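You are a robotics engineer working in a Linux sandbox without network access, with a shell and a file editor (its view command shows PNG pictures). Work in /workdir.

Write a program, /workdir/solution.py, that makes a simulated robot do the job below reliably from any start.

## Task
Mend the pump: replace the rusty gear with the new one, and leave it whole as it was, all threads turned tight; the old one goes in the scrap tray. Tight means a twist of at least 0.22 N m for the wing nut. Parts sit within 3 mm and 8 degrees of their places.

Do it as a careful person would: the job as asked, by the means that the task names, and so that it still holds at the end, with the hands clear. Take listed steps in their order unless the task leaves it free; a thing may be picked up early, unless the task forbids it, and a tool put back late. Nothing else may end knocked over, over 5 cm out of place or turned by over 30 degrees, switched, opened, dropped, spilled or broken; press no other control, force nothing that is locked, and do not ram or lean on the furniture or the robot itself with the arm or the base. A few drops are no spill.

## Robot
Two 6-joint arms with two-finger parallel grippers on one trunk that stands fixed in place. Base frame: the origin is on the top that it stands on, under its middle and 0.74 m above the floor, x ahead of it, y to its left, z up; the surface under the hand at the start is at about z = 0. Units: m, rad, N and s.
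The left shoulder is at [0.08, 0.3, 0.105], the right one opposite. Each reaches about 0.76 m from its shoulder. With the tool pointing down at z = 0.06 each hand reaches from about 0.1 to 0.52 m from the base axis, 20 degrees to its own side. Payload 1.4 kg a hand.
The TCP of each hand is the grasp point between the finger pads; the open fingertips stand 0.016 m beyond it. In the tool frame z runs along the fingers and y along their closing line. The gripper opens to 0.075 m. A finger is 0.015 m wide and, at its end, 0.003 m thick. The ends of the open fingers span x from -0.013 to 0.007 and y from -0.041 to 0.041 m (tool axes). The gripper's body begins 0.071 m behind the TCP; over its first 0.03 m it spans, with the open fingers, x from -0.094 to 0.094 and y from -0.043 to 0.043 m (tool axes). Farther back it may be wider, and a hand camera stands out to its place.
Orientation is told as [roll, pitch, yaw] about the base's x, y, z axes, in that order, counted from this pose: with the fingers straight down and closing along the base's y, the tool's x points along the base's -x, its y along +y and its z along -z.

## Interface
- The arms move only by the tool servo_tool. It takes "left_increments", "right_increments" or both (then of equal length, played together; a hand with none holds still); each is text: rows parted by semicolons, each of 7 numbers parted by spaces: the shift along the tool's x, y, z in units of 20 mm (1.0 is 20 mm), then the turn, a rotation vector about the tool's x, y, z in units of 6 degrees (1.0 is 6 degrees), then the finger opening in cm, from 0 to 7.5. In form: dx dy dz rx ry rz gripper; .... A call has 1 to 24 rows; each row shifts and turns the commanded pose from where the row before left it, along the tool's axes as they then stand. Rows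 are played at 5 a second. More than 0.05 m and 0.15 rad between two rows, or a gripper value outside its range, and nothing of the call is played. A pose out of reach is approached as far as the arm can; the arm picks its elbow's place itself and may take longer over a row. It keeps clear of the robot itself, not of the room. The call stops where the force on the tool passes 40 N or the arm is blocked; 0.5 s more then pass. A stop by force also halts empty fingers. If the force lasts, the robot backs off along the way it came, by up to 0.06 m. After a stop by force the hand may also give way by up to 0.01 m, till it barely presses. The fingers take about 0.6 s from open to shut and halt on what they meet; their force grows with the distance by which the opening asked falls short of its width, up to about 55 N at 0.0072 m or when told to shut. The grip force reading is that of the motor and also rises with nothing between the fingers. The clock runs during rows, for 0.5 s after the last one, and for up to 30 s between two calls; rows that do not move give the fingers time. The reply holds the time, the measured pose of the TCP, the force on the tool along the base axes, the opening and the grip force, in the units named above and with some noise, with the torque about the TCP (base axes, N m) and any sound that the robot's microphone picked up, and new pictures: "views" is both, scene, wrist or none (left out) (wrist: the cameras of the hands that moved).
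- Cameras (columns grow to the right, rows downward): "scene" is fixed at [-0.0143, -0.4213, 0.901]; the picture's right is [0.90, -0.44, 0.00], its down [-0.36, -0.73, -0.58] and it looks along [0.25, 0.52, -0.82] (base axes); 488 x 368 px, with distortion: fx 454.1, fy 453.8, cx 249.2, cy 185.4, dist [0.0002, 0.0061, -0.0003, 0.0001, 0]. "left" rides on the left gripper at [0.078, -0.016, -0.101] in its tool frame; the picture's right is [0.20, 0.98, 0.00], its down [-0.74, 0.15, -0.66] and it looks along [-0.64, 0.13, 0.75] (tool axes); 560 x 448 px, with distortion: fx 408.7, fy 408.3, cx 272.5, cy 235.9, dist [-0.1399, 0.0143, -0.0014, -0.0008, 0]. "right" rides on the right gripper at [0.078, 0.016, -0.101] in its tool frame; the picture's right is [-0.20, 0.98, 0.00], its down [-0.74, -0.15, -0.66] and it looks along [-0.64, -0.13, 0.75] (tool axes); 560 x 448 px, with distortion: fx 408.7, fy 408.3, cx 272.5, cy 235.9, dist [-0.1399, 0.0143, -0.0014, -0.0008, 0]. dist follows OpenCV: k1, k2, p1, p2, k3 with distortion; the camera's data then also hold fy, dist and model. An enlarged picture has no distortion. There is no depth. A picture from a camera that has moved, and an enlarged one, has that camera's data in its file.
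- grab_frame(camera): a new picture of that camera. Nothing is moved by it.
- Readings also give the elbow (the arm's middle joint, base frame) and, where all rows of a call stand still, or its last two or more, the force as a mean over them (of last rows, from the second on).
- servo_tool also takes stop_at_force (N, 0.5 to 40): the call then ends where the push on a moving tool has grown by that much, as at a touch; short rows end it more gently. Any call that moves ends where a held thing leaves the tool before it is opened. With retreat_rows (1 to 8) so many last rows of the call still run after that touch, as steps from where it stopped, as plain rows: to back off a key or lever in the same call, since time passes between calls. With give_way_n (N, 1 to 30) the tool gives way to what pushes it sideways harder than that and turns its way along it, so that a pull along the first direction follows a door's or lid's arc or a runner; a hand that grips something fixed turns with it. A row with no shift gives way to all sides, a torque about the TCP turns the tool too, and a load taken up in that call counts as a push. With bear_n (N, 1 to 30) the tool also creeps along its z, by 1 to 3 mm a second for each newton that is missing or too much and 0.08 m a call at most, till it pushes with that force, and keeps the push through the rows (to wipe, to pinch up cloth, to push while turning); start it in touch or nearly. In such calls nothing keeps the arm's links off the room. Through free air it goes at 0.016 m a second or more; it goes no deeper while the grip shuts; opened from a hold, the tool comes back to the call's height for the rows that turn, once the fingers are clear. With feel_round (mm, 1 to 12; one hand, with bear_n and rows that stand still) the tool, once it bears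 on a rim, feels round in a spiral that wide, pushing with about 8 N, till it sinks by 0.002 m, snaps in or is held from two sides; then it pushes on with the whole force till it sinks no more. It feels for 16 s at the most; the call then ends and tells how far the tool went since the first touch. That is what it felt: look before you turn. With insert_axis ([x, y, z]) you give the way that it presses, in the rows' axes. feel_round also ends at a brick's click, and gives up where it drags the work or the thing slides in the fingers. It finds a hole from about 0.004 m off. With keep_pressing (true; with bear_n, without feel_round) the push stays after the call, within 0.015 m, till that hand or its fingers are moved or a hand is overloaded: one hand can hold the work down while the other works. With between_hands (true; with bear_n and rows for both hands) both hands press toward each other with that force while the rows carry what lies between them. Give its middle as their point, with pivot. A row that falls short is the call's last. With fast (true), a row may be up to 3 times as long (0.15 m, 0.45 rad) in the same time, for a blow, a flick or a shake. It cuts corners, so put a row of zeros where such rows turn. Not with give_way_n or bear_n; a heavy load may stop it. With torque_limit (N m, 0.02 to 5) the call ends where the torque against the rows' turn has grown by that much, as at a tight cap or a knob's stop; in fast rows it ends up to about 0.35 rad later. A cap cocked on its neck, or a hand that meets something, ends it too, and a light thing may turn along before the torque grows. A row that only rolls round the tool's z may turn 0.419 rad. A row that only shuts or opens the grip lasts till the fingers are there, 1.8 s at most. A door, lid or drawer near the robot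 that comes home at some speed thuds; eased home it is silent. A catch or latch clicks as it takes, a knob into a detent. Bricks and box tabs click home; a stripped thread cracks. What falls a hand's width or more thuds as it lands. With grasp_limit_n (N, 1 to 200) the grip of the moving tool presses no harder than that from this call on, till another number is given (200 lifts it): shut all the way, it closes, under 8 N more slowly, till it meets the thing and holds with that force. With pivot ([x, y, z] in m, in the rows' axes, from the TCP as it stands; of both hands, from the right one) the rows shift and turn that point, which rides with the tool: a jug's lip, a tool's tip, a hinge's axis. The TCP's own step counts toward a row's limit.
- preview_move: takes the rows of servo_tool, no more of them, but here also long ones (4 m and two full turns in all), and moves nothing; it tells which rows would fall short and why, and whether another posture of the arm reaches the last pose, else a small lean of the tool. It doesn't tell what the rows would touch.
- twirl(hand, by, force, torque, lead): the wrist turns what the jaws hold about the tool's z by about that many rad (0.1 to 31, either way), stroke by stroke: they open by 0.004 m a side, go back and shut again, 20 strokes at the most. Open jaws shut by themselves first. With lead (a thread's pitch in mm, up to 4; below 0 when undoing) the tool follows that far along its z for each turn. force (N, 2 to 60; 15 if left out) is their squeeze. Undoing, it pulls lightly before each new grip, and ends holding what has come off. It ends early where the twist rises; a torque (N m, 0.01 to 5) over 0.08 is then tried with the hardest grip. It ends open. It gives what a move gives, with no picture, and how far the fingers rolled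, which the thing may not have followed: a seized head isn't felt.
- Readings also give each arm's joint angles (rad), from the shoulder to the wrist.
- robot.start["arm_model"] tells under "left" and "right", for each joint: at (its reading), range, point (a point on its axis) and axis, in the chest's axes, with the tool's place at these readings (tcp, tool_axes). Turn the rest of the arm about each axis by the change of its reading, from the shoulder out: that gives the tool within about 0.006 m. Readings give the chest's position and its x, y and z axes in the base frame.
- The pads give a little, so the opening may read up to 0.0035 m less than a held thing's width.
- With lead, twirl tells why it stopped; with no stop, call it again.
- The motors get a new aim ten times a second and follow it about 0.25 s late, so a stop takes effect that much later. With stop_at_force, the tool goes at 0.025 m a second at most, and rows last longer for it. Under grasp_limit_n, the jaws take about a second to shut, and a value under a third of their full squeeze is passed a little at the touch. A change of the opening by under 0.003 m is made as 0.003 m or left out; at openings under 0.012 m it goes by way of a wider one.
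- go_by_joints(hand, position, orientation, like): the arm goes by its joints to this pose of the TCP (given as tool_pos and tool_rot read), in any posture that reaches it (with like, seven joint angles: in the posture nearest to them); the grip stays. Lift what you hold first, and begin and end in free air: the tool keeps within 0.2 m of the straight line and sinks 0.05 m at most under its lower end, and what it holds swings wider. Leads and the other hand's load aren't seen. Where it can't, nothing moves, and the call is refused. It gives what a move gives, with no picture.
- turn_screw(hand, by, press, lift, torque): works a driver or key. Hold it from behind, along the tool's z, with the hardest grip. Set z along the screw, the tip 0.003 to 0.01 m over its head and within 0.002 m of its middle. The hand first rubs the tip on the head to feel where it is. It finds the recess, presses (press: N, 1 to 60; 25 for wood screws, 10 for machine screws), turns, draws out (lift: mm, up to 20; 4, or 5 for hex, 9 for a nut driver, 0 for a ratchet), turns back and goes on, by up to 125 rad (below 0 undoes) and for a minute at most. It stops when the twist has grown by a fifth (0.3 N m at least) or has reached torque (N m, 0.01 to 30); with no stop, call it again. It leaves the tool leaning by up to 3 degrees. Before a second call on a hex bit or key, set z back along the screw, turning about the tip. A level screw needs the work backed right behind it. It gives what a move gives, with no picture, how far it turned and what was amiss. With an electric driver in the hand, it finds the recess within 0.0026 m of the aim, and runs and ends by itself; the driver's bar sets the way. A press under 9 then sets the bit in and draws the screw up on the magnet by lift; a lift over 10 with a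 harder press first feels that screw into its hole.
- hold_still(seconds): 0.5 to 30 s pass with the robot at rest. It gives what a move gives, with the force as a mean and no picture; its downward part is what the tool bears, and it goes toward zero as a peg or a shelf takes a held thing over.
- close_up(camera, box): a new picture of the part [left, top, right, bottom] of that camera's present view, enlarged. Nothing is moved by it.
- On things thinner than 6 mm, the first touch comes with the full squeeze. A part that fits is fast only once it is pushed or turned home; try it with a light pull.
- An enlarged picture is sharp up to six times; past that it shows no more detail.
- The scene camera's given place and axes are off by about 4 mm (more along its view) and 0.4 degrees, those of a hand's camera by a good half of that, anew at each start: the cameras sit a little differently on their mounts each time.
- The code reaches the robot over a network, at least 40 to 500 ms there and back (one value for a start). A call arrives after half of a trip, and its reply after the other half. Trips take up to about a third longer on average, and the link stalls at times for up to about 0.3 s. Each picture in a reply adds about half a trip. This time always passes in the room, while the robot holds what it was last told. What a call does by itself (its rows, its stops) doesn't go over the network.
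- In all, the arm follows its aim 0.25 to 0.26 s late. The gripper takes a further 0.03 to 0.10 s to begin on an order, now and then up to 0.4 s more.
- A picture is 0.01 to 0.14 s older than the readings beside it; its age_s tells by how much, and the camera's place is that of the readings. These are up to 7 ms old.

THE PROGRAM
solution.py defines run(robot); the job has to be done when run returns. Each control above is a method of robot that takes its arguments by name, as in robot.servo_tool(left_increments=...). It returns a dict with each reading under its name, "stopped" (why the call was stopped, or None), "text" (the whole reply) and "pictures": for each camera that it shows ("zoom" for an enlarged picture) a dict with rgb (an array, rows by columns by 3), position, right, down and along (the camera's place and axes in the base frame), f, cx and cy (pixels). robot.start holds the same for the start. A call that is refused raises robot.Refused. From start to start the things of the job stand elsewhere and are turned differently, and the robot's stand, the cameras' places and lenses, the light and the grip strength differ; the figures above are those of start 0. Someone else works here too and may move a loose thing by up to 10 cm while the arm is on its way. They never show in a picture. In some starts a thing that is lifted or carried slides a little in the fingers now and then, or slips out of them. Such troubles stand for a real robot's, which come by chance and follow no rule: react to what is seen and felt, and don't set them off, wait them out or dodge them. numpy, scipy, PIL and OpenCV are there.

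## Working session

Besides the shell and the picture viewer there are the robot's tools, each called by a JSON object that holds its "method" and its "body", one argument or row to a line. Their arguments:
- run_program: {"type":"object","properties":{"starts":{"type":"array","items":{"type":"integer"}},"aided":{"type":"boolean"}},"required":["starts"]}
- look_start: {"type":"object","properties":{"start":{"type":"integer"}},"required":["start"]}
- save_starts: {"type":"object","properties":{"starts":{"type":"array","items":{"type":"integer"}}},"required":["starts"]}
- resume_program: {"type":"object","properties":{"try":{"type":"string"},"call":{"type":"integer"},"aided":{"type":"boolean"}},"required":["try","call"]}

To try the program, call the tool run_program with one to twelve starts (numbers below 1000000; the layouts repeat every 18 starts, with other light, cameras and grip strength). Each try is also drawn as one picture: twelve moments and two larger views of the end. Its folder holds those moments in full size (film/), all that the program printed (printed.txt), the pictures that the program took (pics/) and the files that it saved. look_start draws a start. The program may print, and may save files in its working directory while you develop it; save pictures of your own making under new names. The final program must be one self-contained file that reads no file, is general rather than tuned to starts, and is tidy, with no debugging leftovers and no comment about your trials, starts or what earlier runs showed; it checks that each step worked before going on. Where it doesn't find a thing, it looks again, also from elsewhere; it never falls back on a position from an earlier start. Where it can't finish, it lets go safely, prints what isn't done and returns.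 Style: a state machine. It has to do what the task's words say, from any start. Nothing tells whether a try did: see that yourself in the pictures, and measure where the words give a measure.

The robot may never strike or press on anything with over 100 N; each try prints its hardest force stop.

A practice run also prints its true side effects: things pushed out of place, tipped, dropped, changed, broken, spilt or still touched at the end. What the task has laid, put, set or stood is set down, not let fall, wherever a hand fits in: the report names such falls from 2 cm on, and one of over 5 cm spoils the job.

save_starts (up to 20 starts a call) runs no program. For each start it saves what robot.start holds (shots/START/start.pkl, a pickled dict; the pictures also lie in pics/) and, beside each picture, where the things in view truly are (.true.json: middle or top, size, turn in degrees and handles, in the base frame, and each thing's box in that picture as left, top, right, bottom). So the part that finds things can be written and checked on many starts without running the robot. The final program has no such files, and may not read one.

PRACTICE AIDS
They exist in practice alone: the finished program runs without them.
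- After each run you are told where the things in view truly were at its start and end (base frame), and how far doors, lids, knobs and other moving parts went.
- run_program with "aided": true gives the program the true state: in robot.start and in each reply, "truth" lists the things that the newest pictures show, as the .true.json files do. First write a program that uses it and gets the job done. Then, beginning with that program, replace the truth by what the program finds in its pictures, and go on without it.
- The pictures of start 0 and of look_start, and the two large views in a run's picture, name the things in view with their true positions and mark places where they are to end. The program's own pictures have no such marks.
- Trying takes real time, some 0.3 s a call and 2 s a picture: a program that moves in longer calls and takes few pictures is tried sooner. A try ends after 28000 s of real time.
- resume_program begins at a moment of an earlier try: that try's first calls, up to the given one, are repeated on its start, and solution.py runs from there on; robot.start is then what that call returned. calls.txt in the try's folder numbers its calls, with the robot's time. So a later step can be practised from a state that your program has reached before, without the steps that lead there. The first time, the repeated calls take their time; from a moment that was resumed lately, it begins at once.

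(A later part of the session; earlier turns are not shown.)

```bash
cd /workdir && cat src/g_bench.py
```

```text
# ---------------------------------------------------------------- the bench: what is where, and how to move it

class Relief:
    """How high things stand over the table, grown by several margins."""
    MARGINS = np.array([2, 4, 8, 14, 22]) * MM

    def __init__(self, heights):
        self.bare = depth_in(heights == 0)
        self.levels = np.stack([grown(heights, margin) + margin for margin in self.MARGINS], -1)
        self.levels[..., -1] = np.maximum(self.levels[..., -1], 42 * MM)

    def clearance(self, points):
        """The widest margin that these points keep; 0 if they keep none."""
        return np.r_[0, self.MARGINS][(points[:, 2:] > self.levels[cells(points)]).all(0).sum()]


class Move:
    """One part to be taken by a hand with a grip and put on the pump, on the table or in the tray."""

    def __init__(self, part, hand, hold, grip):
        self.part, self.hand, self.hold, self.grip = part, hand, hold, grip
        self.place, self.rest, self.onward = 'table', np.eye(4), hand
        self.goal, self.cost = None, np.inf


class Bench:
    def __init__(self, hands):
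        self.hands = hands
        lying = frame((0, 0, 16.9 * MM), turn((0, np.pi / 2, 0)) @ about_z(TOOTH / 2))
        gear = (IDLER, 17.4, 37.4, 63), [Hold(12, 22, 53), Hold(12, 25, 54, 6), Hold(35, 52, 29, 9)]
        rusty = gear_model(RUST, (75, 38, 12))
        self.old = Part('rusty gear', rusty, (RUST, 34, 32, TOOTH), *gear, [(lying, 2 * np.pi, rusty)])
        self.new = Part('new gear', gear_model(GREY, MIRRORED), (GREY, 34, 32, TOOTH), *gear,
                        [(lying, 2 * np.pi, gear_model(MIRRORED, STEEL))])
        self.plate = Part('wear plate', plate_model(), (ORANGE, 100, 8, np.pi), (0, 55, 103, 109), [Hold(56, 75, 6.8)], sag=4)
        self.cover = Part('cover', cover_model(), (ALLOY, 100, 22, 2 * np.pi), (0, 63, 103, 109), [Hold(56, 75, 9)], sag=5)
        self.washers = [Part('washer', washer_model(), ((35, 37, 48), 22, 6, 0), (x, 85, 103, 109), [Hold(22, 40, 6.8)]) for x in STUDS]
        self.nuts = [Part('wing nut', nut_model(), (BRASS, 24, 10, np.pi), (x, 93, 103, 109), [Hold(16, 48, 7)]) for x in STUDS]
        self.new.place = 'table'
        self.stack = [self.plate, self.cover, *self.washers, *self.nuts]
        self.parts = [self.old, self.new, *self.stack]
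        self.tight = set()
        self.tray = Thing('scrap tray', tray_model(), (YELLOW, 120, 20, np.pi))
        self.casing = body_model()
        self.pump = Thing('pump', self.landmark(), (RED, 110, 35, 2 * np.pi))
        self.leaflet = Thing('leaflet', leaflet_model(), (PAPER, 260, 130, 2 * np.pi))
        self.mesh = 0.0
        self.free = np.zeros(GRID.shape[:2], bool)

    def firm(self):
        """The parts on the pump that look the same each time."""
        return [part for part in (self.plate, self.cover, *self.washers) if part.place == 'pump']

    def landmark(self):
        return self.casing + [prism.moved(part.seat) for part in self.firm() for prism in part.rests[0][2]]

    def bodies(self, *without):
        """Models and poses of all that is known."""
        known = [(thing.model_at(thing.pose), thing.pose) for thing in (self.leaflet, self.tray, *self.parts)
                 if thing.pose is not None and thing not in without]
        return known + ([] if self.pump in without or self.pump.pose is None else [(self.casing, self.pump.pose)])

    def seat(self, part):
        return self.pump.pose @ part.seat

    def sight(self, hand):
        """Set a hand's errors right by its view of the pump."""
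        return hand.sight(self.landmark(), self.pump.pose, self.bodies(self.pump, *self.firm()))

    def note_table(self, view):
        tones, seen = unfold(view, 0, self.bodies())
        self.free |= seen & is_table(tones)

    def find(self, thing, views, doubted=()):
        """Look for a loose thing, first of all on open table and not near the doubted places."""
        likely = 0.15 + 0.85 * (thing is self.tray or depth_in(grown(self.free, 15 * MM) > 0) > 15 * MM)
        for place in doubted:
            likely = likely * (np.linalg.norm(GRID - place * (1, 1, 0), axis=-1) > 20 * MM)
        thing.pose = thing.seek(views, self.bodies(thing), likely)
        if thing.pose is not None and thing.last_pose is not None and thing.period == np.pi:
            if abs(wrap(yaw_of(thing.pose) - yaw_of(thing.last_pose))) > np.pi / 2:
                thing.pose = thing.pose @ flat(0, 0, 0, np.pi)
        return thing.pose is not None

    def find_leaflet(self, view):
        """The leaflet is tall and easily brushed. Look for it behind the pump, where it faces the robot."""
        front = self.pump.pose @ flat(0, 0, 0, np.pi * (self.pump.pose[:3, 1] @ self.pump.pose[:3, 3] < 0))
        fit = max((self.leaflet.spot(view, front @ flat(aside, 0.25), self.bodies(self.leaflet), 0.07, np.arange(-20, 21, 4) * DEG,
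                                     spread((15, 15, 3), (1, 1, 5))) for aside in (-0.1, 0, 0.1)), key=lambda fit: fit.score)
        self.leaflet.pose = fit.pose if fit.score > 0.36 and fit.edges > 150 else None

    def heights(self, bodies):
        heights = np.zeros(GRID.shape[:2], np.float32)
        solids = []
        for prism, pose in [(prism, pose) for model, pose in bodies for prism in model]:
            low, high = apply(pose, prism.low), apply(pose, prism.high)
            rings = np.linspace(low, high, int(norm((high - low).mean(0)[:2]) / (8 * MM)) + 2)
            solids += [np.vstack(pair) for pair in zip(rings, rings[1:])]
        for corners in sorted(solids, key=lambda corners: corners[:, 2].max()):
            outline = cv2.convexHull(np.stack(cells(corners)[::-1], -1).astype(np.int32))
            cv2.fillConvexPoly(heights, outline, float(corners[:, 2].max()))
        return heights

    def relief(self, *without):
        """Known things as they are. Where the table was never seen, something stands that is taller the wider it is."""
        standing = [part for part in self.parts if part.place == 'hand']
        self.free |= grown(self.heights(self.bodies(*standing)), 12 * MM) > 0
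        depth = depth_in(grown(depth_in(~self.free) > 10 * MM, 15 * MM) > 0)
        robot = [([solid(disc(0, 0, 48), 0, 80, BLACK), solid(disc(0, 0, 30), 0, 500, BLACK)], np.eye(4))]
        robot += [([solid(disc(0, 0, 60), 0, 130, BLACK)], frame(hand.chain.base)) for hand in self.hands]
        unknown = np.where(depth > 0, np.clip(2.2 * depth - 30 * MM, 30 * MM, 0.3), 0)
        return Relief(np.maximum(self.heights(self.bodies(*without, *standing) + robot), unknown))

    # ---- planning

    def way_out(self, move, pose, place):
        """The tool's poses from where a part stands at that place till it is clear of it."""
        part = move.part
        rise = {'pump': part.clear + 3 * MM - pose[2, 3], 'tray': 45 * MM, 'table': 25 * MM}[place]
        poses = [pose @ move.grip, shifted(pose, UP * (rise + part.sag)) @ move.grip]
        if place == 'pump' and part in self.nuts:
            first = move.hand.chain.bearing(pose[:3, 3]) - heading(poses[0])
            poses[1:] = [nudged(poses[0], np.r_[UP * z, UP * (first + angle * DEG)], pose[:3, 3])
                         for angle, z in ((-90, 8 * MM), (-45, 8 * MM), (0, 8 * MM), (45, 8 * MM), (90, rise))]
            eased = [move.hand.within_reach(pose, 9, 0) for pose in poses]
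            poses = [pose if other is None else other for pose, other in zip(poses, eased)]
        return poses

    def strain(self, move, pose, place, relief):
        """How awkward it is to take or put a part at this pose; inf if it can't be done."""
        poses, points = self.way_out(move, pose, place), hand_shell(move.hold.opening)
        angles, points = move.hand.angles_for(poses[0]), apply(poses[0], points)
        if move.part.place == 'hand':
            points[:, 2] = np.maximum(points[:, 2], pose[2, 3] + 3 * MM)
        if move.hand.chain.slack(angles) < ROOM or not relief.clearance(points):
            return np.inf
        room, roomy = move.hand.room(*poses), relief.clearance(points + UP * (points[:, 2:] < 45 * MM) * 22 * MM)
        lean = np.pi - min(map(tilt_of, poses))
        return np.inf if room < ROOM else 0.04 / room + 3 * lean + 0.2 * angles[5] ** 2 + 5 * MM / max(roomy, MM)

    def strain_to_stand(self, pose, relief):
        """How awkward it is to take the new gear, lying so, with a grip that can stand it up."""
        return min(9, *(self.strain(Move(self.new, hand, hold, grip), pose, 'table', relief)
                        for hand in self.hands for _, hold, grip in self.new.grips(pose) if grip[2, 2] < -0.4))

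    def spots(self, move, relief):
        """Places for a part, each with its cost, the cheapest first."""
        part = move.part
        if move.place == 'pump':
            return [(0.0, self.seat(part)[:3, 3])]
        if move.place == 'tray':
            return [(abs(x) * 10, apply(self.tray.pose, (x, 0, 4 * MM))) for x in (0, -0.025, 0.025)]
        points = GRID[::8, ::8][relief.bare[::8, ::8] > 28 * MM + np.ptp(part.shell[:, 1]) / 2]
        costs = 2 * np.linalg.norm(points - part.pose[:3, 3] * (1, 1, 0), axis=1)
        for hand in (move.hand, move.onward):
            out = points - hand.chain.base
            costs += 8 * np.maximum(np.abs(np.linalg.norm(out, axis=1) - 0.28) - 0.06, 0) + 20 * np.maximum(0.06 - out[:, 0], 0)
        return [(costs[i], points[i]) for i in np.argsort(costs)[:60]]

    def poses_at(self, move, point):
        """A part's poses at a point that leave the hand turned this way or that."""
        part, bearing = move.part, move.hand.chain.bearing(point)
        facing = bearing - heading(move.rest @ move.grip)
        if move.place != 'pump':
            yaws = facing + np.arange(-105, 106, 35) * DEG
        elif part in self.nuts:
            yaws = [facing + np.pi / 2]
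        elif part.round:
            yaws = facing + np.arange(-108, 109, 18) * DEG
            yaws = self.meshing(yaws) if part is self.new else yaws
        else:
            yaws = [yaw_of(self.pump.pose)]
        return [frame(point, about_z(yaw)) @ move.rest for yaw in yaws]

    def meshing(self, yaw):
        """The nearest turn at which the new gear's teeth stand as the old one's did."""
        return yaw + wrap(self.mesh - yaw, TOOTH)

    def aim(self, move, relief):
        """Choose where a move is to end; tells whether there is such a place."""
        move.goal, move.cost, found = None, np.inf, 0
        for cost, point in self.spots(move, relief):
            poses = [pose for pose in self.poses_at(move, point)
                     if move.place != 'table' or relief.bare[cells(apply(pose, move.part.shell))].min() > 26 * MM]
            costs = [cost + self.strain(move, pose, move.place, relief) for pose in poses]
            if move.part is self.new and lies(move.rest):
                costs = [cost + (cost < move.cost and self.strain_to_stand(pose, relief)) for cost, pose in zip(costs, poses)]
            if min(costs, default=np.inf) < move.cost:
                move.goal, move.cost = poses[int(np.argmin(costs))], min(costs)
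            found += move.goal is not None
            if found > 5:
                break
        return move.goal is not None

    def picks(self, part, relief):
        """The easiest move of each kind that takes a part from where it is, with its cost."""
        picks = {}
        for hand, (kind, hold, grip) in itertools.product(self.hands, part.grips(part.pose)):
            move = Move(part, hand, hold, grip)
            cost = self.strain(move, part.pose, part.place, relief)
            if cost < picks.get((hand, kind), (np.inf,))[0]:
                points = apply(grip, hand_shell(hold.thickness + 2 * MM))
                if all(prism.clearance(points).min() > 0 for prism in part.rests[0][2]):
                    picks[hand, kind] = cost, move
        return sorted(picks.values(), key=lambda pick: pick[0])

    def plan(self, part, place):
        """The least awkward move that brings a part to a place or, where none does, nearer to it by way of the table."""
        relief, upright = self.relief(part), np.eye(4)
        picks = self.picks(part, relief)
        if place == 'tight' and picks:
            picks[0][1].place = place
            return picks[0][1]
        as_it_is = shifted(part.pose, -apply(part.pose, part.middle) * (1, 1, 0)) if lies(part.pose) else upright
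        ways = [(place, as_it_is)] if place == 'tray' or not lies(part.pose) else []
        ways += [('table', upright)] + [('table', as_it_is)] * lies(part.pose)
        target = (self.tray.pose if place == 'tray' else self.seat(part))[:3, 3]
        for way, rest in ways:
            best, least = None, np.inf
            for cost, move in picks:
                move.place, move.rest = way, rest
                if way != place:
                    move.onward = min(self.hands, key=lambda hand: norm(target - hand.chain.base))
                if cost < least - 0.3 and (rest @ move.grip)[2, 2] < -0.4 and self.aim(move, relief) and cost + move.cost < least:
                    best, least = move, cost + move.cost
            if best:
                return best
        return None

    def route(self, hand, end, points):
        """Rows of joint angles to the end posture, as low as leaves room for the hand and its load; None if none does."""
        relief, start, best, least = self.relief(), hand.aimed, None, np.inf
        for reach, height in itertools.product((np.inf, 0.28, 0.18), np.arange(0.03, 0.24, 0.025)):
            stops = [start, hand.withdrawn(start, height), hand.withdrawn(start, height, reach),
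                     hand.withdrawn(end, height, reach), hand.withdrawn(end, height), end]
            way = [angles for a, b in zip(stops, stops[1:]) if norm(a - b) > 1e-6 for angles in hand.sweep(a, b) + [b]] or [end]
            poses = [hand.pose_at(a + (b - a) * share) for a, b in zip([start] + way, way) for share in (0, 1 / 3, 2 / 3)]
            poses.append(hand.pose_at(end))
            kept = np.array([relief.clearance(apply(pose, points)) for pose in poses])
            travelled = np.r_[0, np.cumsum([norm(gap(a, b) * (1, 1, 1, 0.05, 0.05, 0.05)) for a, b in zip(poses, poses[1:])])]
            wanted = np.minimum(kept[0] + 0.3 * travelled, kept[-1] + 0.3 * (travelled[-1] - travelled))
            wanted = np.r_[0, relief.MARGINS][np.searchsorted(relief.MARGINS, wanted, 'right')]
            lack = np.maximum(wanted - kept, 0) / np.maximum(kept, MM)
            if (kept >= np.minimum(wanted, 4 * MM)).all() and lack.sum() + travelled[-1] / 10 < least:
                best, least = way, lack.sum() + travelled[-1] / 10
            if best and least < 0.3:
                break
        return best
```

```bash
cd /workdir && sed -n 1,420p src/h_job.py
```

```text
# ---------------------------------------------------------------- the job

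OUTLOOKS = [(45, 0.22, 0.26, 88, 24), (-15, 0.22, 0.21, 88, 12), (15, 0.18, 0.2, -22, 12), (-30, 0.18, 0.2, -66, 12),
            (-45, 0.14, 0.2, -88, 24)]
PARKED = (30, 0.17, 0.18, 0, 5)
THREAD, TIGHT = 7.5 * MM, 0.4


class Setback(Exception):
    """A step did not work; the text says how."""


def screwed(pose, angle):
    """A nut's pose after it is turned so far on its thread."""
    return pose @ flat(0, 0, PITCH * angle / (2 * np.pi), angle)


class Job:
    """The state machine. A state is a method that does one step, checks it and returns the next state."""

    def __init__(self, robot):
        self.robot = robot
        self.hands = [Hand(robot, side) for side in ('right', 'left')]
        self.bench = Bench(self.hands)
        self.move = self.part = self.hand = self.sought = None
        self.setbacks, self.doubted, self.given_up = collections.Counter(), [], False

    def run(self):
        state = self.survey
        while state:
            try:
                state = state()
            except (Setback, self.robot.Refused) as setback:
                state = self.weigh(setback)

    def weigh(self, setback):
        """The state that follows a setback."""
        print(f'{self.part.name if self.part else "pump"}: {setback}')
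        self.setbacks[self.part] += 1
        if self.setbacks[self.part] > 11:
            return self.report
        self.given_up |= self.setbacks[self.part] > 7
        return self.recover

    # ---- motions and looks

    @property
    def holding(self):
        return self.part is not None and self.part.place == 'hand'

    def gripped(self):
        return abs(self.hand.width - self.move.hold.thickness + MM) < 3.5 * MM

    def check(self, stopped=None):
        """After a motion: it ran to its end, and a part that was in the hand still is."""
        if self.holding:
            self.part.pose = self.hand.pose @ inv(self.move.grip)
            if not self.gripped():
                raise Setback('it slipped out of the fingers')
        if stopped:
            raise Setback(stopped)

    def swing(self, hand, posture, look=True):
        """Go between postures that lie high over the table."""
        hand.regain()
        self.check(hand.play([(angles, 0) for angles in hand.sweep(hand.aimed, posture)], look))

    def travel(self, hand, pose, opening=None, look=True):
        """Go clear of everything to a pose, or as near to it as the arm reaches."""
        hand.regain()
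        points = hand_shell(round(max(hand.width, opening or 0) + 2 * MM, 3))
        if self.holding and hand is self.hand:
            points = np.vstack([points, apply(inv(self.move.grip), self.part.shell)])
        end = hand.within_reach(pose)
        way = end is not None and self.bench.route(hand, hand.angles_for(end), points)
        if not way:
            raise Setback('the hand has no clear way')
        self.check(hand.play([(angles, opening) for angles in way], look))

    def park(self, hand):
        if norm(hand.aimed - hand.posture(*PARKED)) > 0.15:
            self.travel(hand, hand.pose_at(hand.posture(*PARKED)), 0, look=False)

    def scene(self):
        return View(self.robot.grab_frame(camera='scene')['pictures']['scene'])

    def look_round(self):
        """Both hands look over the table and at the pump. Gives their views."""
        pump, shots, seen = self.bench.pump, [], 0
        for hand in self.hands:
            outward = np.sign(hand.chain.base[1]) / DEG
            self.swing(hand, hand.posture(hand.chain.bearing(hand.read[:3, 3]) * outward, 0.22, 0.19, 0, 11), look=False)
            for outlook in OUTLOOKS:
                self.swing(hand, hand.posture(*outlook))
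                shots.append((hand, hand.snapshot()))
            if pump.pose is None:
                found = pump.seek([hand.view(shot) for hand, shot in shots], [], doubt=spread((15, 15, 10), (4, 4, 8)))
                pump.pose = None if found is None else pump.resting(found)
            if pump.pose is not None:
                bearing, reach = hand.chain.bearing(pump.pose[:3, 3]) * outward, norm(pump.pose[:3, 3] - hand.chain.base)
                for aside, back, *rest in ((0, 0.06, 0.2, 0, 15), (8, 0.04, 0.19, -50, 20), (-8, 0.04, 0.19, 50, 20),
                                           (0, 0.1, 0.17, 0, 5)):
                    posture = hand.posture(bearing + aside, min(reach - back, 0.33), *rest)
                    if hand.chain.slack(posture) > 0:
                        self.swing(hand, posture)
                        seen += self.bench.sight(hand)
                        shots.append((hand, hand.snapshot()))
            self.swing(hand, hand.withdrawn(hand.aimed, 0.18, 0.18), look=False)
            self.swing(hand, hand.posture(*PARKED), look=False)
        if seen < 2:
            raise Setback('the hands do not see the pump')
        views = [hand.view(shot) for hand, shot in shots]
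        for view in views:
            self.bench.note_table(view)
        return views

    def sight(self):
        seen = self.bench.sight(self.hand)
        self.check()
        return seen

    def regard(self, span):
        """Look at the part of the move where it should be, and set its pose right; tells whether it is there."""
        part, bench, before = self.part, self.bench, self.part.pose
        if part.place == 'pump':
            if not self.sight():
                raise Setback('the hand does not see the pump')
            turns = np.arange(0, part.period, 12 * DEG) if part.spins else [0.0]
            fit = part.spot(self.hand.view(), before, bench.bodies(part), MM, turns, spread((1, 1, 1.5), (0.5, 0.5, 8)))
            if fit.holds and part.spins:
                part.pose = before @ flat(0, 0, 0, wrap(yaw_of(fit.pose) - yaw_of(before), part.period))
        else:
            floor, turns = 4 * MM * (part.place == 'tray'), np.array([0, -12, 12] if part.period else [0]) * DEG
            fit = part.spot(self.hand.view(), part.resting(before, floor), bench.bodies(part), span, turns)
            part.pose = fit.pose if fit.holds else before
        if part.round and not lies(part.pose):
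            self.move.grip = flat(0, 0, 0, yaw_of(before) - yaw_of(part.pose)) @ self.move.grip
        return fit.holds

    def regard_in_hand(self):
        """Measure how the part sits between the fingers, where it may have slid."""
        part, move, hand = self.part, self.move, self.hand
        view, pose, axes = hand.view(), hand.pose @ inv(move.grip), hand.pose[:3, :3]
        model, others, pivot = part.model_at(pose), self.bench.bodies(part), apply(move.grip, move.hold.touch)
        spin = spread(0, (0, 0, 6 * part.spins), pose[:3, :3])
        snug = max((refine(view, model, pose @ flat(0, 0, 0, angle * DEG), spread((1, 0.4, 1), (0.5, 1.2, 0.5), axes) + spin,
                           pivot, others, (6, 4, 2.5, 2.5)) for angle in ((0, -14, 14) if part.spins else (0,))),
                   key=lambda fit: fit.score)
        start, _ = slide(view, model, snug.pose, 10 * MM, others, pivot, axes.T[[0, 2]])
        loose = refine(view, model, start, spread((4, 0.4, 4), (0.5, 8, 0.5), axes) + spin, pivot, others, prior=snug.pose)
        fit = loose if loose.score > snug.score + 0.08 else snug
        if fit.holds:
            move.grip = inv(fit.pose) @ hand.pose
        self.check()

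    def rise(self, height, force=10):
        """Draw straight up, as far as the arm reaches; tells whether nothing held it back."""
        end = self.hand.within_reach(shifted(self.hand.goal, UP * height), inward=0)
        return end is not None and self.hand.press(end, force) < 6 * MM

    def let_go(self):
        """Open the fingers and lift them off the part."""
        hand, part = self.hand, self.part
        hand.bear(0)
        hand.grip(max(self.move.hold.opening, hand.width))
        top = apply(part.pose, part.shell)[:, 2].max() if part.pose is not None else 30 * MM
        height = np.clip(top + 12 * MM - apply(hand.pose, hand_shell(WIDE))[:, 2].min(), 25 * MM, 50 * MM)
        end = hand.within_reach(shifted(hand.goal, UP * height))
        self.check(end is not None and hand.move(end, stride=8 * MM, look=True))

    # ---- turning a nut

    def swivel(self):
        """How far the hand is turned from the middle of its stroke."""
        return wrap(heading(self.hand.goal) - self.hand.chain.bearing(self.part.pose[:3, 3]))

    def stroke(self, end, stride, push=0.0, rest=0, **options):
        """Turn the held nut till the hand is swivelled so far; tells whether the twist stopped it."""
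        nut, hand, start = self.part, self.hand, self.swivel()
        angles = np.linspace(0, end - start, int(abs(end - start) / stride) + 2)[1:]
        steps = hand.steps(shifted(screwed(nut.pose, angle), -UP * push) @ self.move.grip for angle in angles)
        stopped = hand.play(steps + [(None, None)] * rest, **options)
        nut.pose = screwed(nut.pose, self.swivel() - start)
        if (stopped and 'torque' not in stopped) or not self.gripped():
            raise Setback(stopped or 'the fingers lost their hold')
        return bool(stopped)

    def regrip(self, way, look=False):
        """Let go of the nut, swivel the hand by half a turn and take hold again."""
        nut, hand, move = self.part, self.hand, self.move
        poses = [nut.pose @ flat(0, 0, 0, way * angle) @ move.grip for angle in np.linspace(0, np.pi, 10)[1:]]
        steps = [(None, move.hold.opening)] * 2 + hand.steps(poses)
        nut.pose = nut.pose @ flat(0, 0, 0, np.pi)
        if look:
            self.check(hand.play(steps, look, fast=True))
            self.sight()
            hand.settle(poses[-1], 1.2 * MM)
        self.check(hand.play(([] if look else steps + [(None, None)]) + [(None, move.hold.shut)] * 2, fast=True))
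        if not self.gripped():
            raise Setback('the fingers missed it')

    def comes_off(self):
        """Try the held nut with a light pull; if it stays, stop pulling."""
        hand, here, low = self.hand, self.hand.goal, self.hand.pose[2, 3]
        hand.press(shifted(here, UP * 10 * MM), 4)
        if not self.gripped():
            raise Setback('the fingers lost their hold')
        if hand.pose[2, 3] - low > 6 * MM:
            return True
        self.check(hand.move(here))
        return False

    # ---- the states

    def survey(self):
        """Find the pump, set the arms right by it, and see what else is on the table."""
        bench = self.bench
        found = bench.pump.seek([self.scene()], [])
        bench.pump.pose = None if found is None or self.setbacks[None] % 2 else bench.pump.resting(found)
        views = self.look_round()
        for part in (bench.old, *bench.stack):
            part.pose = bench.seat(part)
        bench.find_leaflet(self.scene())
        for thing in (bench.tray, bench.new):
            bench.find(thing, views)
        return self.choose

    def steps_left(self):
        """What is still to be done, in order: each a part and where it is to go."""
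        bench, steps = self.bench, []
        if bench.old.place == 'pump':
            if bench.new.pose is None or lies(bench.new.pose):
                steps.append((bench.new, 'pump'))
            steps += [(part, 'table') for part in reversed(bench.stack) if part.place == 'pump']
        if bench.old.place != 'tray':
            steps.append((bench.old, 'tray'))
        for part in (bench.new, *bench.stack):
            if part.place != 'pump':
                steps.append((part, 'pump'))
            elif part in bench.nuts and part not in bench.tight:
                steps.append((part, 'tight'))
        return steps

    def choose(self):
        """Plan the next move."""
        steps, bench = self.steps_left(), self.bench
        if self.given_up or not steps:
            return self.finish
        self.part, place = steps[0]
        for thing in [self.part] + [bench.tray] * (place == 'tray'):
            if thing.pose is None:
                self.sought = thing
                return self.search
        move = bench.plan(self.part, place)
        if move is None:
            self.move = None
            raise Setback('no hand can move it')
        self.move, self.hand = move, move.hand
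        return self.approach

    def search(self):
        """Look for something that is not where it was: round that place first, then everywhere."""
        thing, bench, hand = self.sought, self.bench, self.hand
        found = self.carry if self.holding else self.choose
        if thing.last_pose is not None and hand is not None:
            place = thing.last_pose[:3, 3] * (1, 1, 0)
            for yaw in hand.chain.bearing(place) + np.array([0, 60, -60]) * DEG:
                self.travel(hand, tool_pose(place + about_z(yaw) @ (-0.04, 0, 0.16), yaw), None if self.holding else 0)
                self.sight()
                if bench.find(thing, [hand.view()], self.doubted):
                    return found
        if self.holding:
            self.move.place = 'table'
            return self.carry
        for hand in self.hands:
            self.park(hand)
        if bench.find(thing, self.look_round(), self.doubted) or bench.find(thing, [self.scene()], self.doubted):
            return found
        self.doubted = []
        raise Setback(f'the {thing.name} is nowhere to be seen')

    def miss(self, thing):
        """Note that a thing is not where it was thought to be; gives the state that looks for it."""
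        self.sought, thing.last_pose, thing.pose = thing, thing.pose, None
        if thing is not self.bench.tray:
            thing.place = 'table'
        raise Setback(f'the {thing.name} is not where it was')

    def approach(self):
        """Bring the open hand over the part, looking at it on the way."""
        part, move, planned = self.part, self.move, self.part.pose
        for hand in self.hands:
            if hand is not self.hand:
                self.park(hand)
        for height in [30 * MM] if part.place == 'pump' else [85 * MM, 30 * MM]:
            self.travel(self.hand, shifted(part.pose @ move.grip, UP * height), move.hold.opening)
            if not self.regard(0.2 * height + 5 * MM):
                self.miss(part)
            if norm((part.pose - planned)[:3, 3]) > 12 * MM:
                return self.choose
        return self.take

    def take(self):
        """Go down round the part and shut the fingers on it."""
        part, move, hand = self.part, self.move, self.hand
        above = hand.within_reach(shifted(part.pose @ move.grip, UP * 30 * MM))
        if above is not None:
            hand.settle(above, 1.5 * MM)
        if hand.press(part.pose @ move.grip, 8) > 7 * MM:
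            raise Setback('the fingers met something on the way down')
        hand.settle(part.pose @ move.grip, 1.5 * MM)
        if not self.regard(6 * MM):
            self.miss(part)
        hand.settle(part.pose @ move.grip)
        self.check(hand.grip(move.hold.shut))
        if not self.gripped():
            raise Setback('the fingers missed it')
        if part.place == 'pump' and part in self.bench.nuts:
            return self.tighten if move.place == 'tight' else self.unscrew
        if part is self.bench.old and part.place == 'pump':
            self.bench.mesh = yaw_of(part.pose)
        move.grip = move.hold.squared(inv(part.pose) @ hand.pose)
        return self.lift

    def unscrew(self):
        nut = self.part
        for count in range(20):
            if self.swivel() < np.pi / 2:
                self.stroke(np.pi / 2, 0.3 if count > 1 else 0.135, fast=count > 1)
            if (nut.pose - nut.seat)[2, 3] > THREAD - 0.3 * PITCH and self.comes_off():
                nut.pose = self.hand.pose @ inv(self.move.grip)
                return self.lift
            self.regrip(-1, look=count == 0)
        raise Setback('it does not come off')

    def lift(self):
        part = self.part
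        clear = self.bench.way_out(self.move, part.pose, part.place)[-1]
        part.place = 'hand'
        self.hand.bear(part.sag)
        self.check(self.hand.move(clear, stride=4 * MM, look=True))
        self.regard_in_hand()
        return self.carry

    def carry(self):
        """Bring the part over where it is to go."""
        part, move, hand, bench = self.part, self.move, self.hand, self.bench
        if move.place == 'tray' and bench.tray.pose is None:
            self.sought = bench.tray
            return self.search
        relief = bench.relief(part)
        if self.given_up or not bench.aim(move, relief):
            move.place = 'table'
            if not bench.aim(move, relief):
                raise Setback('there is no room to put it down')
        over = bench.way_out(move, move.goal, move.place)[-1]
        if move.place == 'pump' and part in (bench.plate, bench.cover):
            across = bench.pump.pose[:3, 1]
            self.travel(hand, shifted(over, across * np.sign(across @ (hand.chain.base - over[:3, 3])) * 75 * MM))
            if not self.sight():
                raise Setback('the hand does not see the pump')
        self.travel(hand, over)
        if move.place == 'tray':
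            fit = bench.tray.spot(hand.view(), bench.tray.resting(bench.tray.pose), bench.bodies(bench.tray), 20 * MM)
            if not fit.holds:
                self.miss(bench.tray)
            moved, bench.tray.pose = norm((fit.pose - bench.tray.pose)[:3, 3]), fit.pose
            if moved > 8 * MM:
                return self.carry
        return self.insert if move.place == 'pump' else self.set_down

    def set_down(self):
        part, move, hand = self.part, self.move, self.hand
        self.regard_in_hand()
        hand.settle(shifted(move.goal, UP * 25 * MM) @ move.grip, 2 * MM)
        short = hand.press(shifted(move.goal, -UP * 12 * MM) @ move.grip, 4)
        self.check()
        if short > 20 * MM:
            self.bench.free &= np.linalg.norm(GRID - move.goal[:3, 3], axis=-1) > 30 * MM
            raise Setback('something is in the way of putting it down')
        return self.release

    def line_up(self, height):
        """Hold the part true over its seat, at that height."""
        part, move, hand = self.part, self.move, self.hand
        for _ in range(2):
            self.sight()
            self.regard_in_hand()
            if part is self.bench.new:
                move.goal = frame(move.goal[:3, 3], about_z(self.bench.meshing(yaw_of(move.goal))))
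            pose = shifted(move.goal, UP * (height - move.goal[2, 3])) @ move.grip
            eased = hand.within_reach(pose, 10, 0, ROOM / 2)
            hand.settle(pose if eased is None else eased, 0.6 * MM, 4)
        self.check()

    def work_in(self):
        """The part bears on a rim or a tooth: twist it or feel round till it sinks."""
        part, hand = self.part, self.hand
        if part is self.bench.new:
            here, centre, high = hand.goal, part.pose[:3, 3], part.pose[2, 3]
            self.check(hand.play(hand.steps(nudged(here, np.r_[-UP * 5 * MM, UP * 18 * DEG * np.sin(phase)], centre)
                                            for phase in np.linspace(0, 2 * np.pi, 23))))
            if high - part.pose[2, 3] > 3 * MM:
                return
        hand.grip(None, bear_n=10, feel_round=5, insert_axis=[float(x) for x in -hand.aim[2, :3]])
        self.check()

    def insert(self):
        """Lower the part on to its seat."""
        part, move, hand = self.part, self.move, self.hand
        self.line_up(part.entry + 6 * MM)
        if part in self.bench.nuts:
            return self.start_thread
        for _ in range(4):
            short = hand.press(shifted(move.goal, -UP * 6 * MM) @ move.grip, 6)
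            self.check()
            if short < 9 * MM:
                return self.release
            self.work_in()
        raise Setback('it does not go down to its seat')
```

```bash
cd /workdir && sed -n '421,$p' src/h_job.py; cat dev/dbg.py dev/mk.sh
```

```text
    def start_thread(self):
        """Set the nut on its stud, and turn it under a light push till it holds."""
        nut, move, hand = self.part, self.move, self.hand
        hand.press(shifted(move.goal, UP * (THREAD - 5 * MM)) @ move.grip, 4)
        self.check()
        if self.setbacks[nut] % 2:
            self.work_in()
        rest = flat(*move.goal[:2, 3], move.goal[2, 3] + THREAD, yaw_of(move.goal))
        move.grip = shifted(move.grip, UP * (nut.pose - rest)[2, 3])
        nut.pose = rest
        self.stroke(-np.pi / 2, 0.135, push=4 * MM)
        threaded = nut.pose
        hand.relax()
        if self.comes_off():
            raise Setback('the thread did not take')
        move.goal = threaded
        return self.release

    def tighten(self):
        nut, hand = self.part, self.hand
        for count in range(24):
            near = (nut.pose - nut.seat)[2, 3] < 2 * PITCH
            if self.swivel() > -1.4 and self.stroke(-np.pi / 2, 0.135 if near else 0.3, fast=not near,
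                                                    torque_limit=0.15 if near else 0.25):
                for _ in range(14):
                    if self.swivel() < -105 * DEG:
                        break
                    self.stroke(self.swivel() - 3 * DEG, 0.1, rest=3)
                    if hand.torque[2] > TIGHT:
                        self.bench.tight.add(nut)
                        self.move.goal = frame(self.bench.seat(nut)[:3, 3], nut.pose[:3, :3])
                        return self.release
            if self.swivel() <= -1.4:
                self.regrip(1, look=count == 0)
        raise Setback('it does not come tight')

    def release(self):
        """Let go of the part where it rests, and see that it stays there."""
        part, move, hand = self.part, self.move, self.hand
        hand.bear(0)
        hand.relax()
        self.check()
        on_pump = move.place in ('pump', 'tight')
        part.pose, part.place = (move.goal, 'pump') if on_pump else (part.pose, move.place)
        self.let_go()
        if not self.regard(8 * MM):
            self.miss(part)
        self.doubted = []
        return self.choose

    def recover(self):
        """Get clear after a setback, and go on from how things stand."""
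        if self.part is None:
            return self.report if self.given_up else self.survey
        if self.move is None or self.move.part is not self.part:
            return self.choose
        part = self.part
        if self.holding and not self.gripped():
            part.place, part.last_pose, part.pose = 'table', part.pose, None
        if self.holding:
            on_pump = self.move.place == 'pump' and norm((part.pose - self.bench.seat(part))[:2, 3]) < 10 * MM
            self.rise(max((part.clear + 3 * MM if on_pump else 50 * MM) - part.pose[2, 3], 3 * MM))
            self.check()
            return self.carry
        self.let_go()
        return self.choose

    def finish(self):
        for hand in self.hands:
            self.park(hand)
        return self.report

    def report(self):
        left = [f'{part.name} {"tight" if place == "tight" else "to the " + place}' for part, place in self.steps_left()]
        print('Not done: ' + ', '.join(left) if left else 'The pump is mended, and the rusty gear is in the scrap tray.')


def run(robot):
    Job(robot).run()


import pickle, builtins, time, traceback
np.set_printoptions(precision=4, suppress=True, linewidth=170)
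LOG=[]; _f=open('log.txt','w'); JOB=[None]; NCALL=[0]
def log(*a): builtins.print(*a,file=_f,flush=True)
def save(): pickle.dump(LOG,open('log.pkl','wb'))
def mmd(v): return '['+' '.join('%.1f'%x for x in np.asarray(v)*([1e3]*3+[1/DEG]*3)[:len(v)])+']'
def show(T): return '%s y%.1f t%.1f'%(mmd(T[:3,3]),yaw_of(T)/DEG,np.arccos(abs(T[2,2]).clip(0,1))/DEG)
class Spy:
    def __init__(s,robot): s.r=robot; s.start=robot.start; s.Refused=robot.Refused; s.last=robot.start; s.truth=robot.start.get('truth') or []; s.first={t['name']:t for t in s.truth}
    def __getattr__(s,name):
        def call(**kw):
            NCALL[0]+=1; r=getattr(s.r,name)(**kw); s.last=r
            if 'truth' in r:
                s.truth=r['truth']
                for t in s.truth: s.first.setdefault(t['name'],t)
            return r
        return call
NAMES={'washer':'thick washer','cover':'pump cover'}
def truth_of(part):
    j=JOB[0]; R=j.robot; c=R.first.get('pump cover')
    if c is None or part is None or j.bench.pump.pose is None: return ''
    P=flat(*c['centre'][:2],0,c['yaw']*DEG); D=j.bench.pump.pose@inv(P)
    ts=[t for t in R.truth if t['name']==NAMES.get(part.name,part.name) or (part.name=='rusty gear' and t['name'] in('old gear','rusty gear','worn gear'))]
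    ref=part.pose if part.pose is not None else part.last_pose
    if not ts or ref is None: return ''
    m=apply(ref,part.middle); t=min(ts,key=lambda t:norm(apply(D,t['centre'])-m))
    dy=wrap(t['yaw']*DEG+yaw_of(D)-yaw_of(ref),part.period or 1e-9)/DEG
    return 'TRUE-est%s dy%.0f tilt%s/%.0f'%(mmd(apply(D,t['centre'])-m),dy,t['tilt'],tilt_of(ref)/DEG)
_play=Hand.play
def play(s,steps,look=False,**kw):
    o={k[:4]:v for k,v in kw.items() if k!='insert_axis'}; r=_play(s,steps,look,**kw); L=s.robot.last
    extra=[l for l in L['text'].split('\n') if not l.startswith(('t:','left_','right_','chest','left joints','right joints','stopped in','head pan'))]
    why=(r or '').replace('stopped in row ','@').replace('the force on the tool changed by as much as was asked','force').replace('(left hand): ','').replace('(right hand): ','').split('; the comm')[0]
    log(' #%d %s t%.0f n%d'%(NCALL[0],s.side[0],L['t'],len(steps)),show(s.pose@frame(R=FINGERS_DOWN)),'lag'+mmd(gap(s.goal,s.pose)[:3]),'F%s Tz%.2f'%(mmd(s.force/1e3),s.torque[2]),'w%.1f/%.0f'%(s.width*1e3,s.opening*1e3),o or '',why[:120],*[e[:200] for e in extra])
    return r
Hand.play=play
_snap=Hand.snapshot
def snap(s):
    v=_snap(s); j=JOB[0]
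    if not(LOG and LOG[-1].get('raw') is s.picture):
        if LOG: LOG[-1].pop('raw',None)
        p=dict(s.picture); p['rgb']=cv2.imencode('.png',p['rgb'])[1]
        LOG.append(dict(call=NCALL[0],side=s.side,raw=s.picture,picture=p,pose=s.pose,read=s.read,width=s.width,mount=s.mount,truth=s.robot.truth,state=j.state,
            things=[(t.pose,getattr(t,'place',None)) for t in (j.bench.pump,j.bench.tray,*j.bench.parts)],part=j.bench.parts.index(j.part) if j.part else None,fits=[]))
    return v
Hand.snapshot=snap
_refine=refine; LAST=[]
def refine(*a,**k):
    f=_refine(*a,**k); LAST.append(f); del LAST[:-4]; return f
def fs(f): return '%.2f/%d'%(f.score,f.edges)
_sight=Hand.sight
def sight(s,*a,**k):
    T=s.pose; ok=_sight(s,*a,**k); LOG[-1]['pose']=s.pose; log('    sight',ok,fs(LAST[-1]),mmd(gap(T,s.pose))); return ok
Hand.sight=sight
_spot=Thing.spot; QUIET=[0]
def spot(s,view,pose,*a,**k):
    f=_spot(s,view,pose,*a,**k)
    if not QUIET[0]: log('    spot',s.name,fs(f),mmd(gap(pose,f.pose))); LOG and LOG[-1]['fits'].append((s.name,f.pose))
    return f
Thing.spot=spot
_seek=Thing.seek
def seek(s,*a,**k):
    QUIET[0]=1; t=time.process_time(); p=_seek(s,*a,**k); QUIET[0]=0; log('    seek',s.name,None if p is None else show(p),'%.1fs'%(time.process_time()-t)); return p
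Thing.seek=seek
_rih=Job.regard_in_hand
def rih(s):
    g=s.move.grip; _rih(s); log('    inhand',fs(LAST[-2]),fs(LAST[-1]),mmd(gap(inv(g),inv(s.move.grip))),truth_of(s.part)); LOG[-1]['fits'].append((s.part.name,s.part.pose))
Job.regard_in_hand=rih
class Dumper(pickle.Pickler):
    def reducer_override(s,o):
        n=type(o).__name__
        if isinstance(o,Spy): return (int,())
        if n in('Job','Hand','Chain','Bench','Thing','Part','Hold','Move','Prism','Relief','View','Fit'):
            return (eval,('object.__new__(__import__("builtins").CLASSES["%s"])'%n,),{k:(None if k=='picture' else v) for k,v in o.__dict__.items()})
        return NotImplemented
import gzip
NDUMP=[0]
def dump(j):
    NDUMP[0]+=1
    if NDUMP[0]<7:
        with gzip.open('job%d.pkl.gz'%NCALL[0],'wb',1) as f: Dumper(f).dump(j)
def traced(name):
    f=getattr(Job,name)
    def g(s,*a):
        s.state=name; name=='weigh' and dump(s); log(name.upper(),s.part.name if s.part else '',s.move.place if s.move else '',truth_of(s.part),*a); return f(s,*a)
    setattr(Job,name,g)
for _n in 'survey choose search approach take unscrew lift carry set_down insert start_thread tighten release recover finish report weigh'.split(): traced(_n)
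def run(robot):
    j=Job.__new__(Job); JOB[0]=j; j.state='init'
    try:
        j.__init__(Spy(robot)); j.run()
    except Exception:
        log(traceback.format_exc()); builtins.print(traceback.format_exc()[-600:])
    finally:
        if LOG: LOG[-1].pop('raw',None)
        if hasattr(j,'bench'): LOG.append(dict(free=np.packbits(j.bench.free),first=j.robot.first))
        save(); log('cpu',time.process_time())
#!/bin/sh
cd /workdir; cat src/[a-y]_*.py dev/dbg.py "$@" > solution.py; python3 -m py_compile solution.py
```

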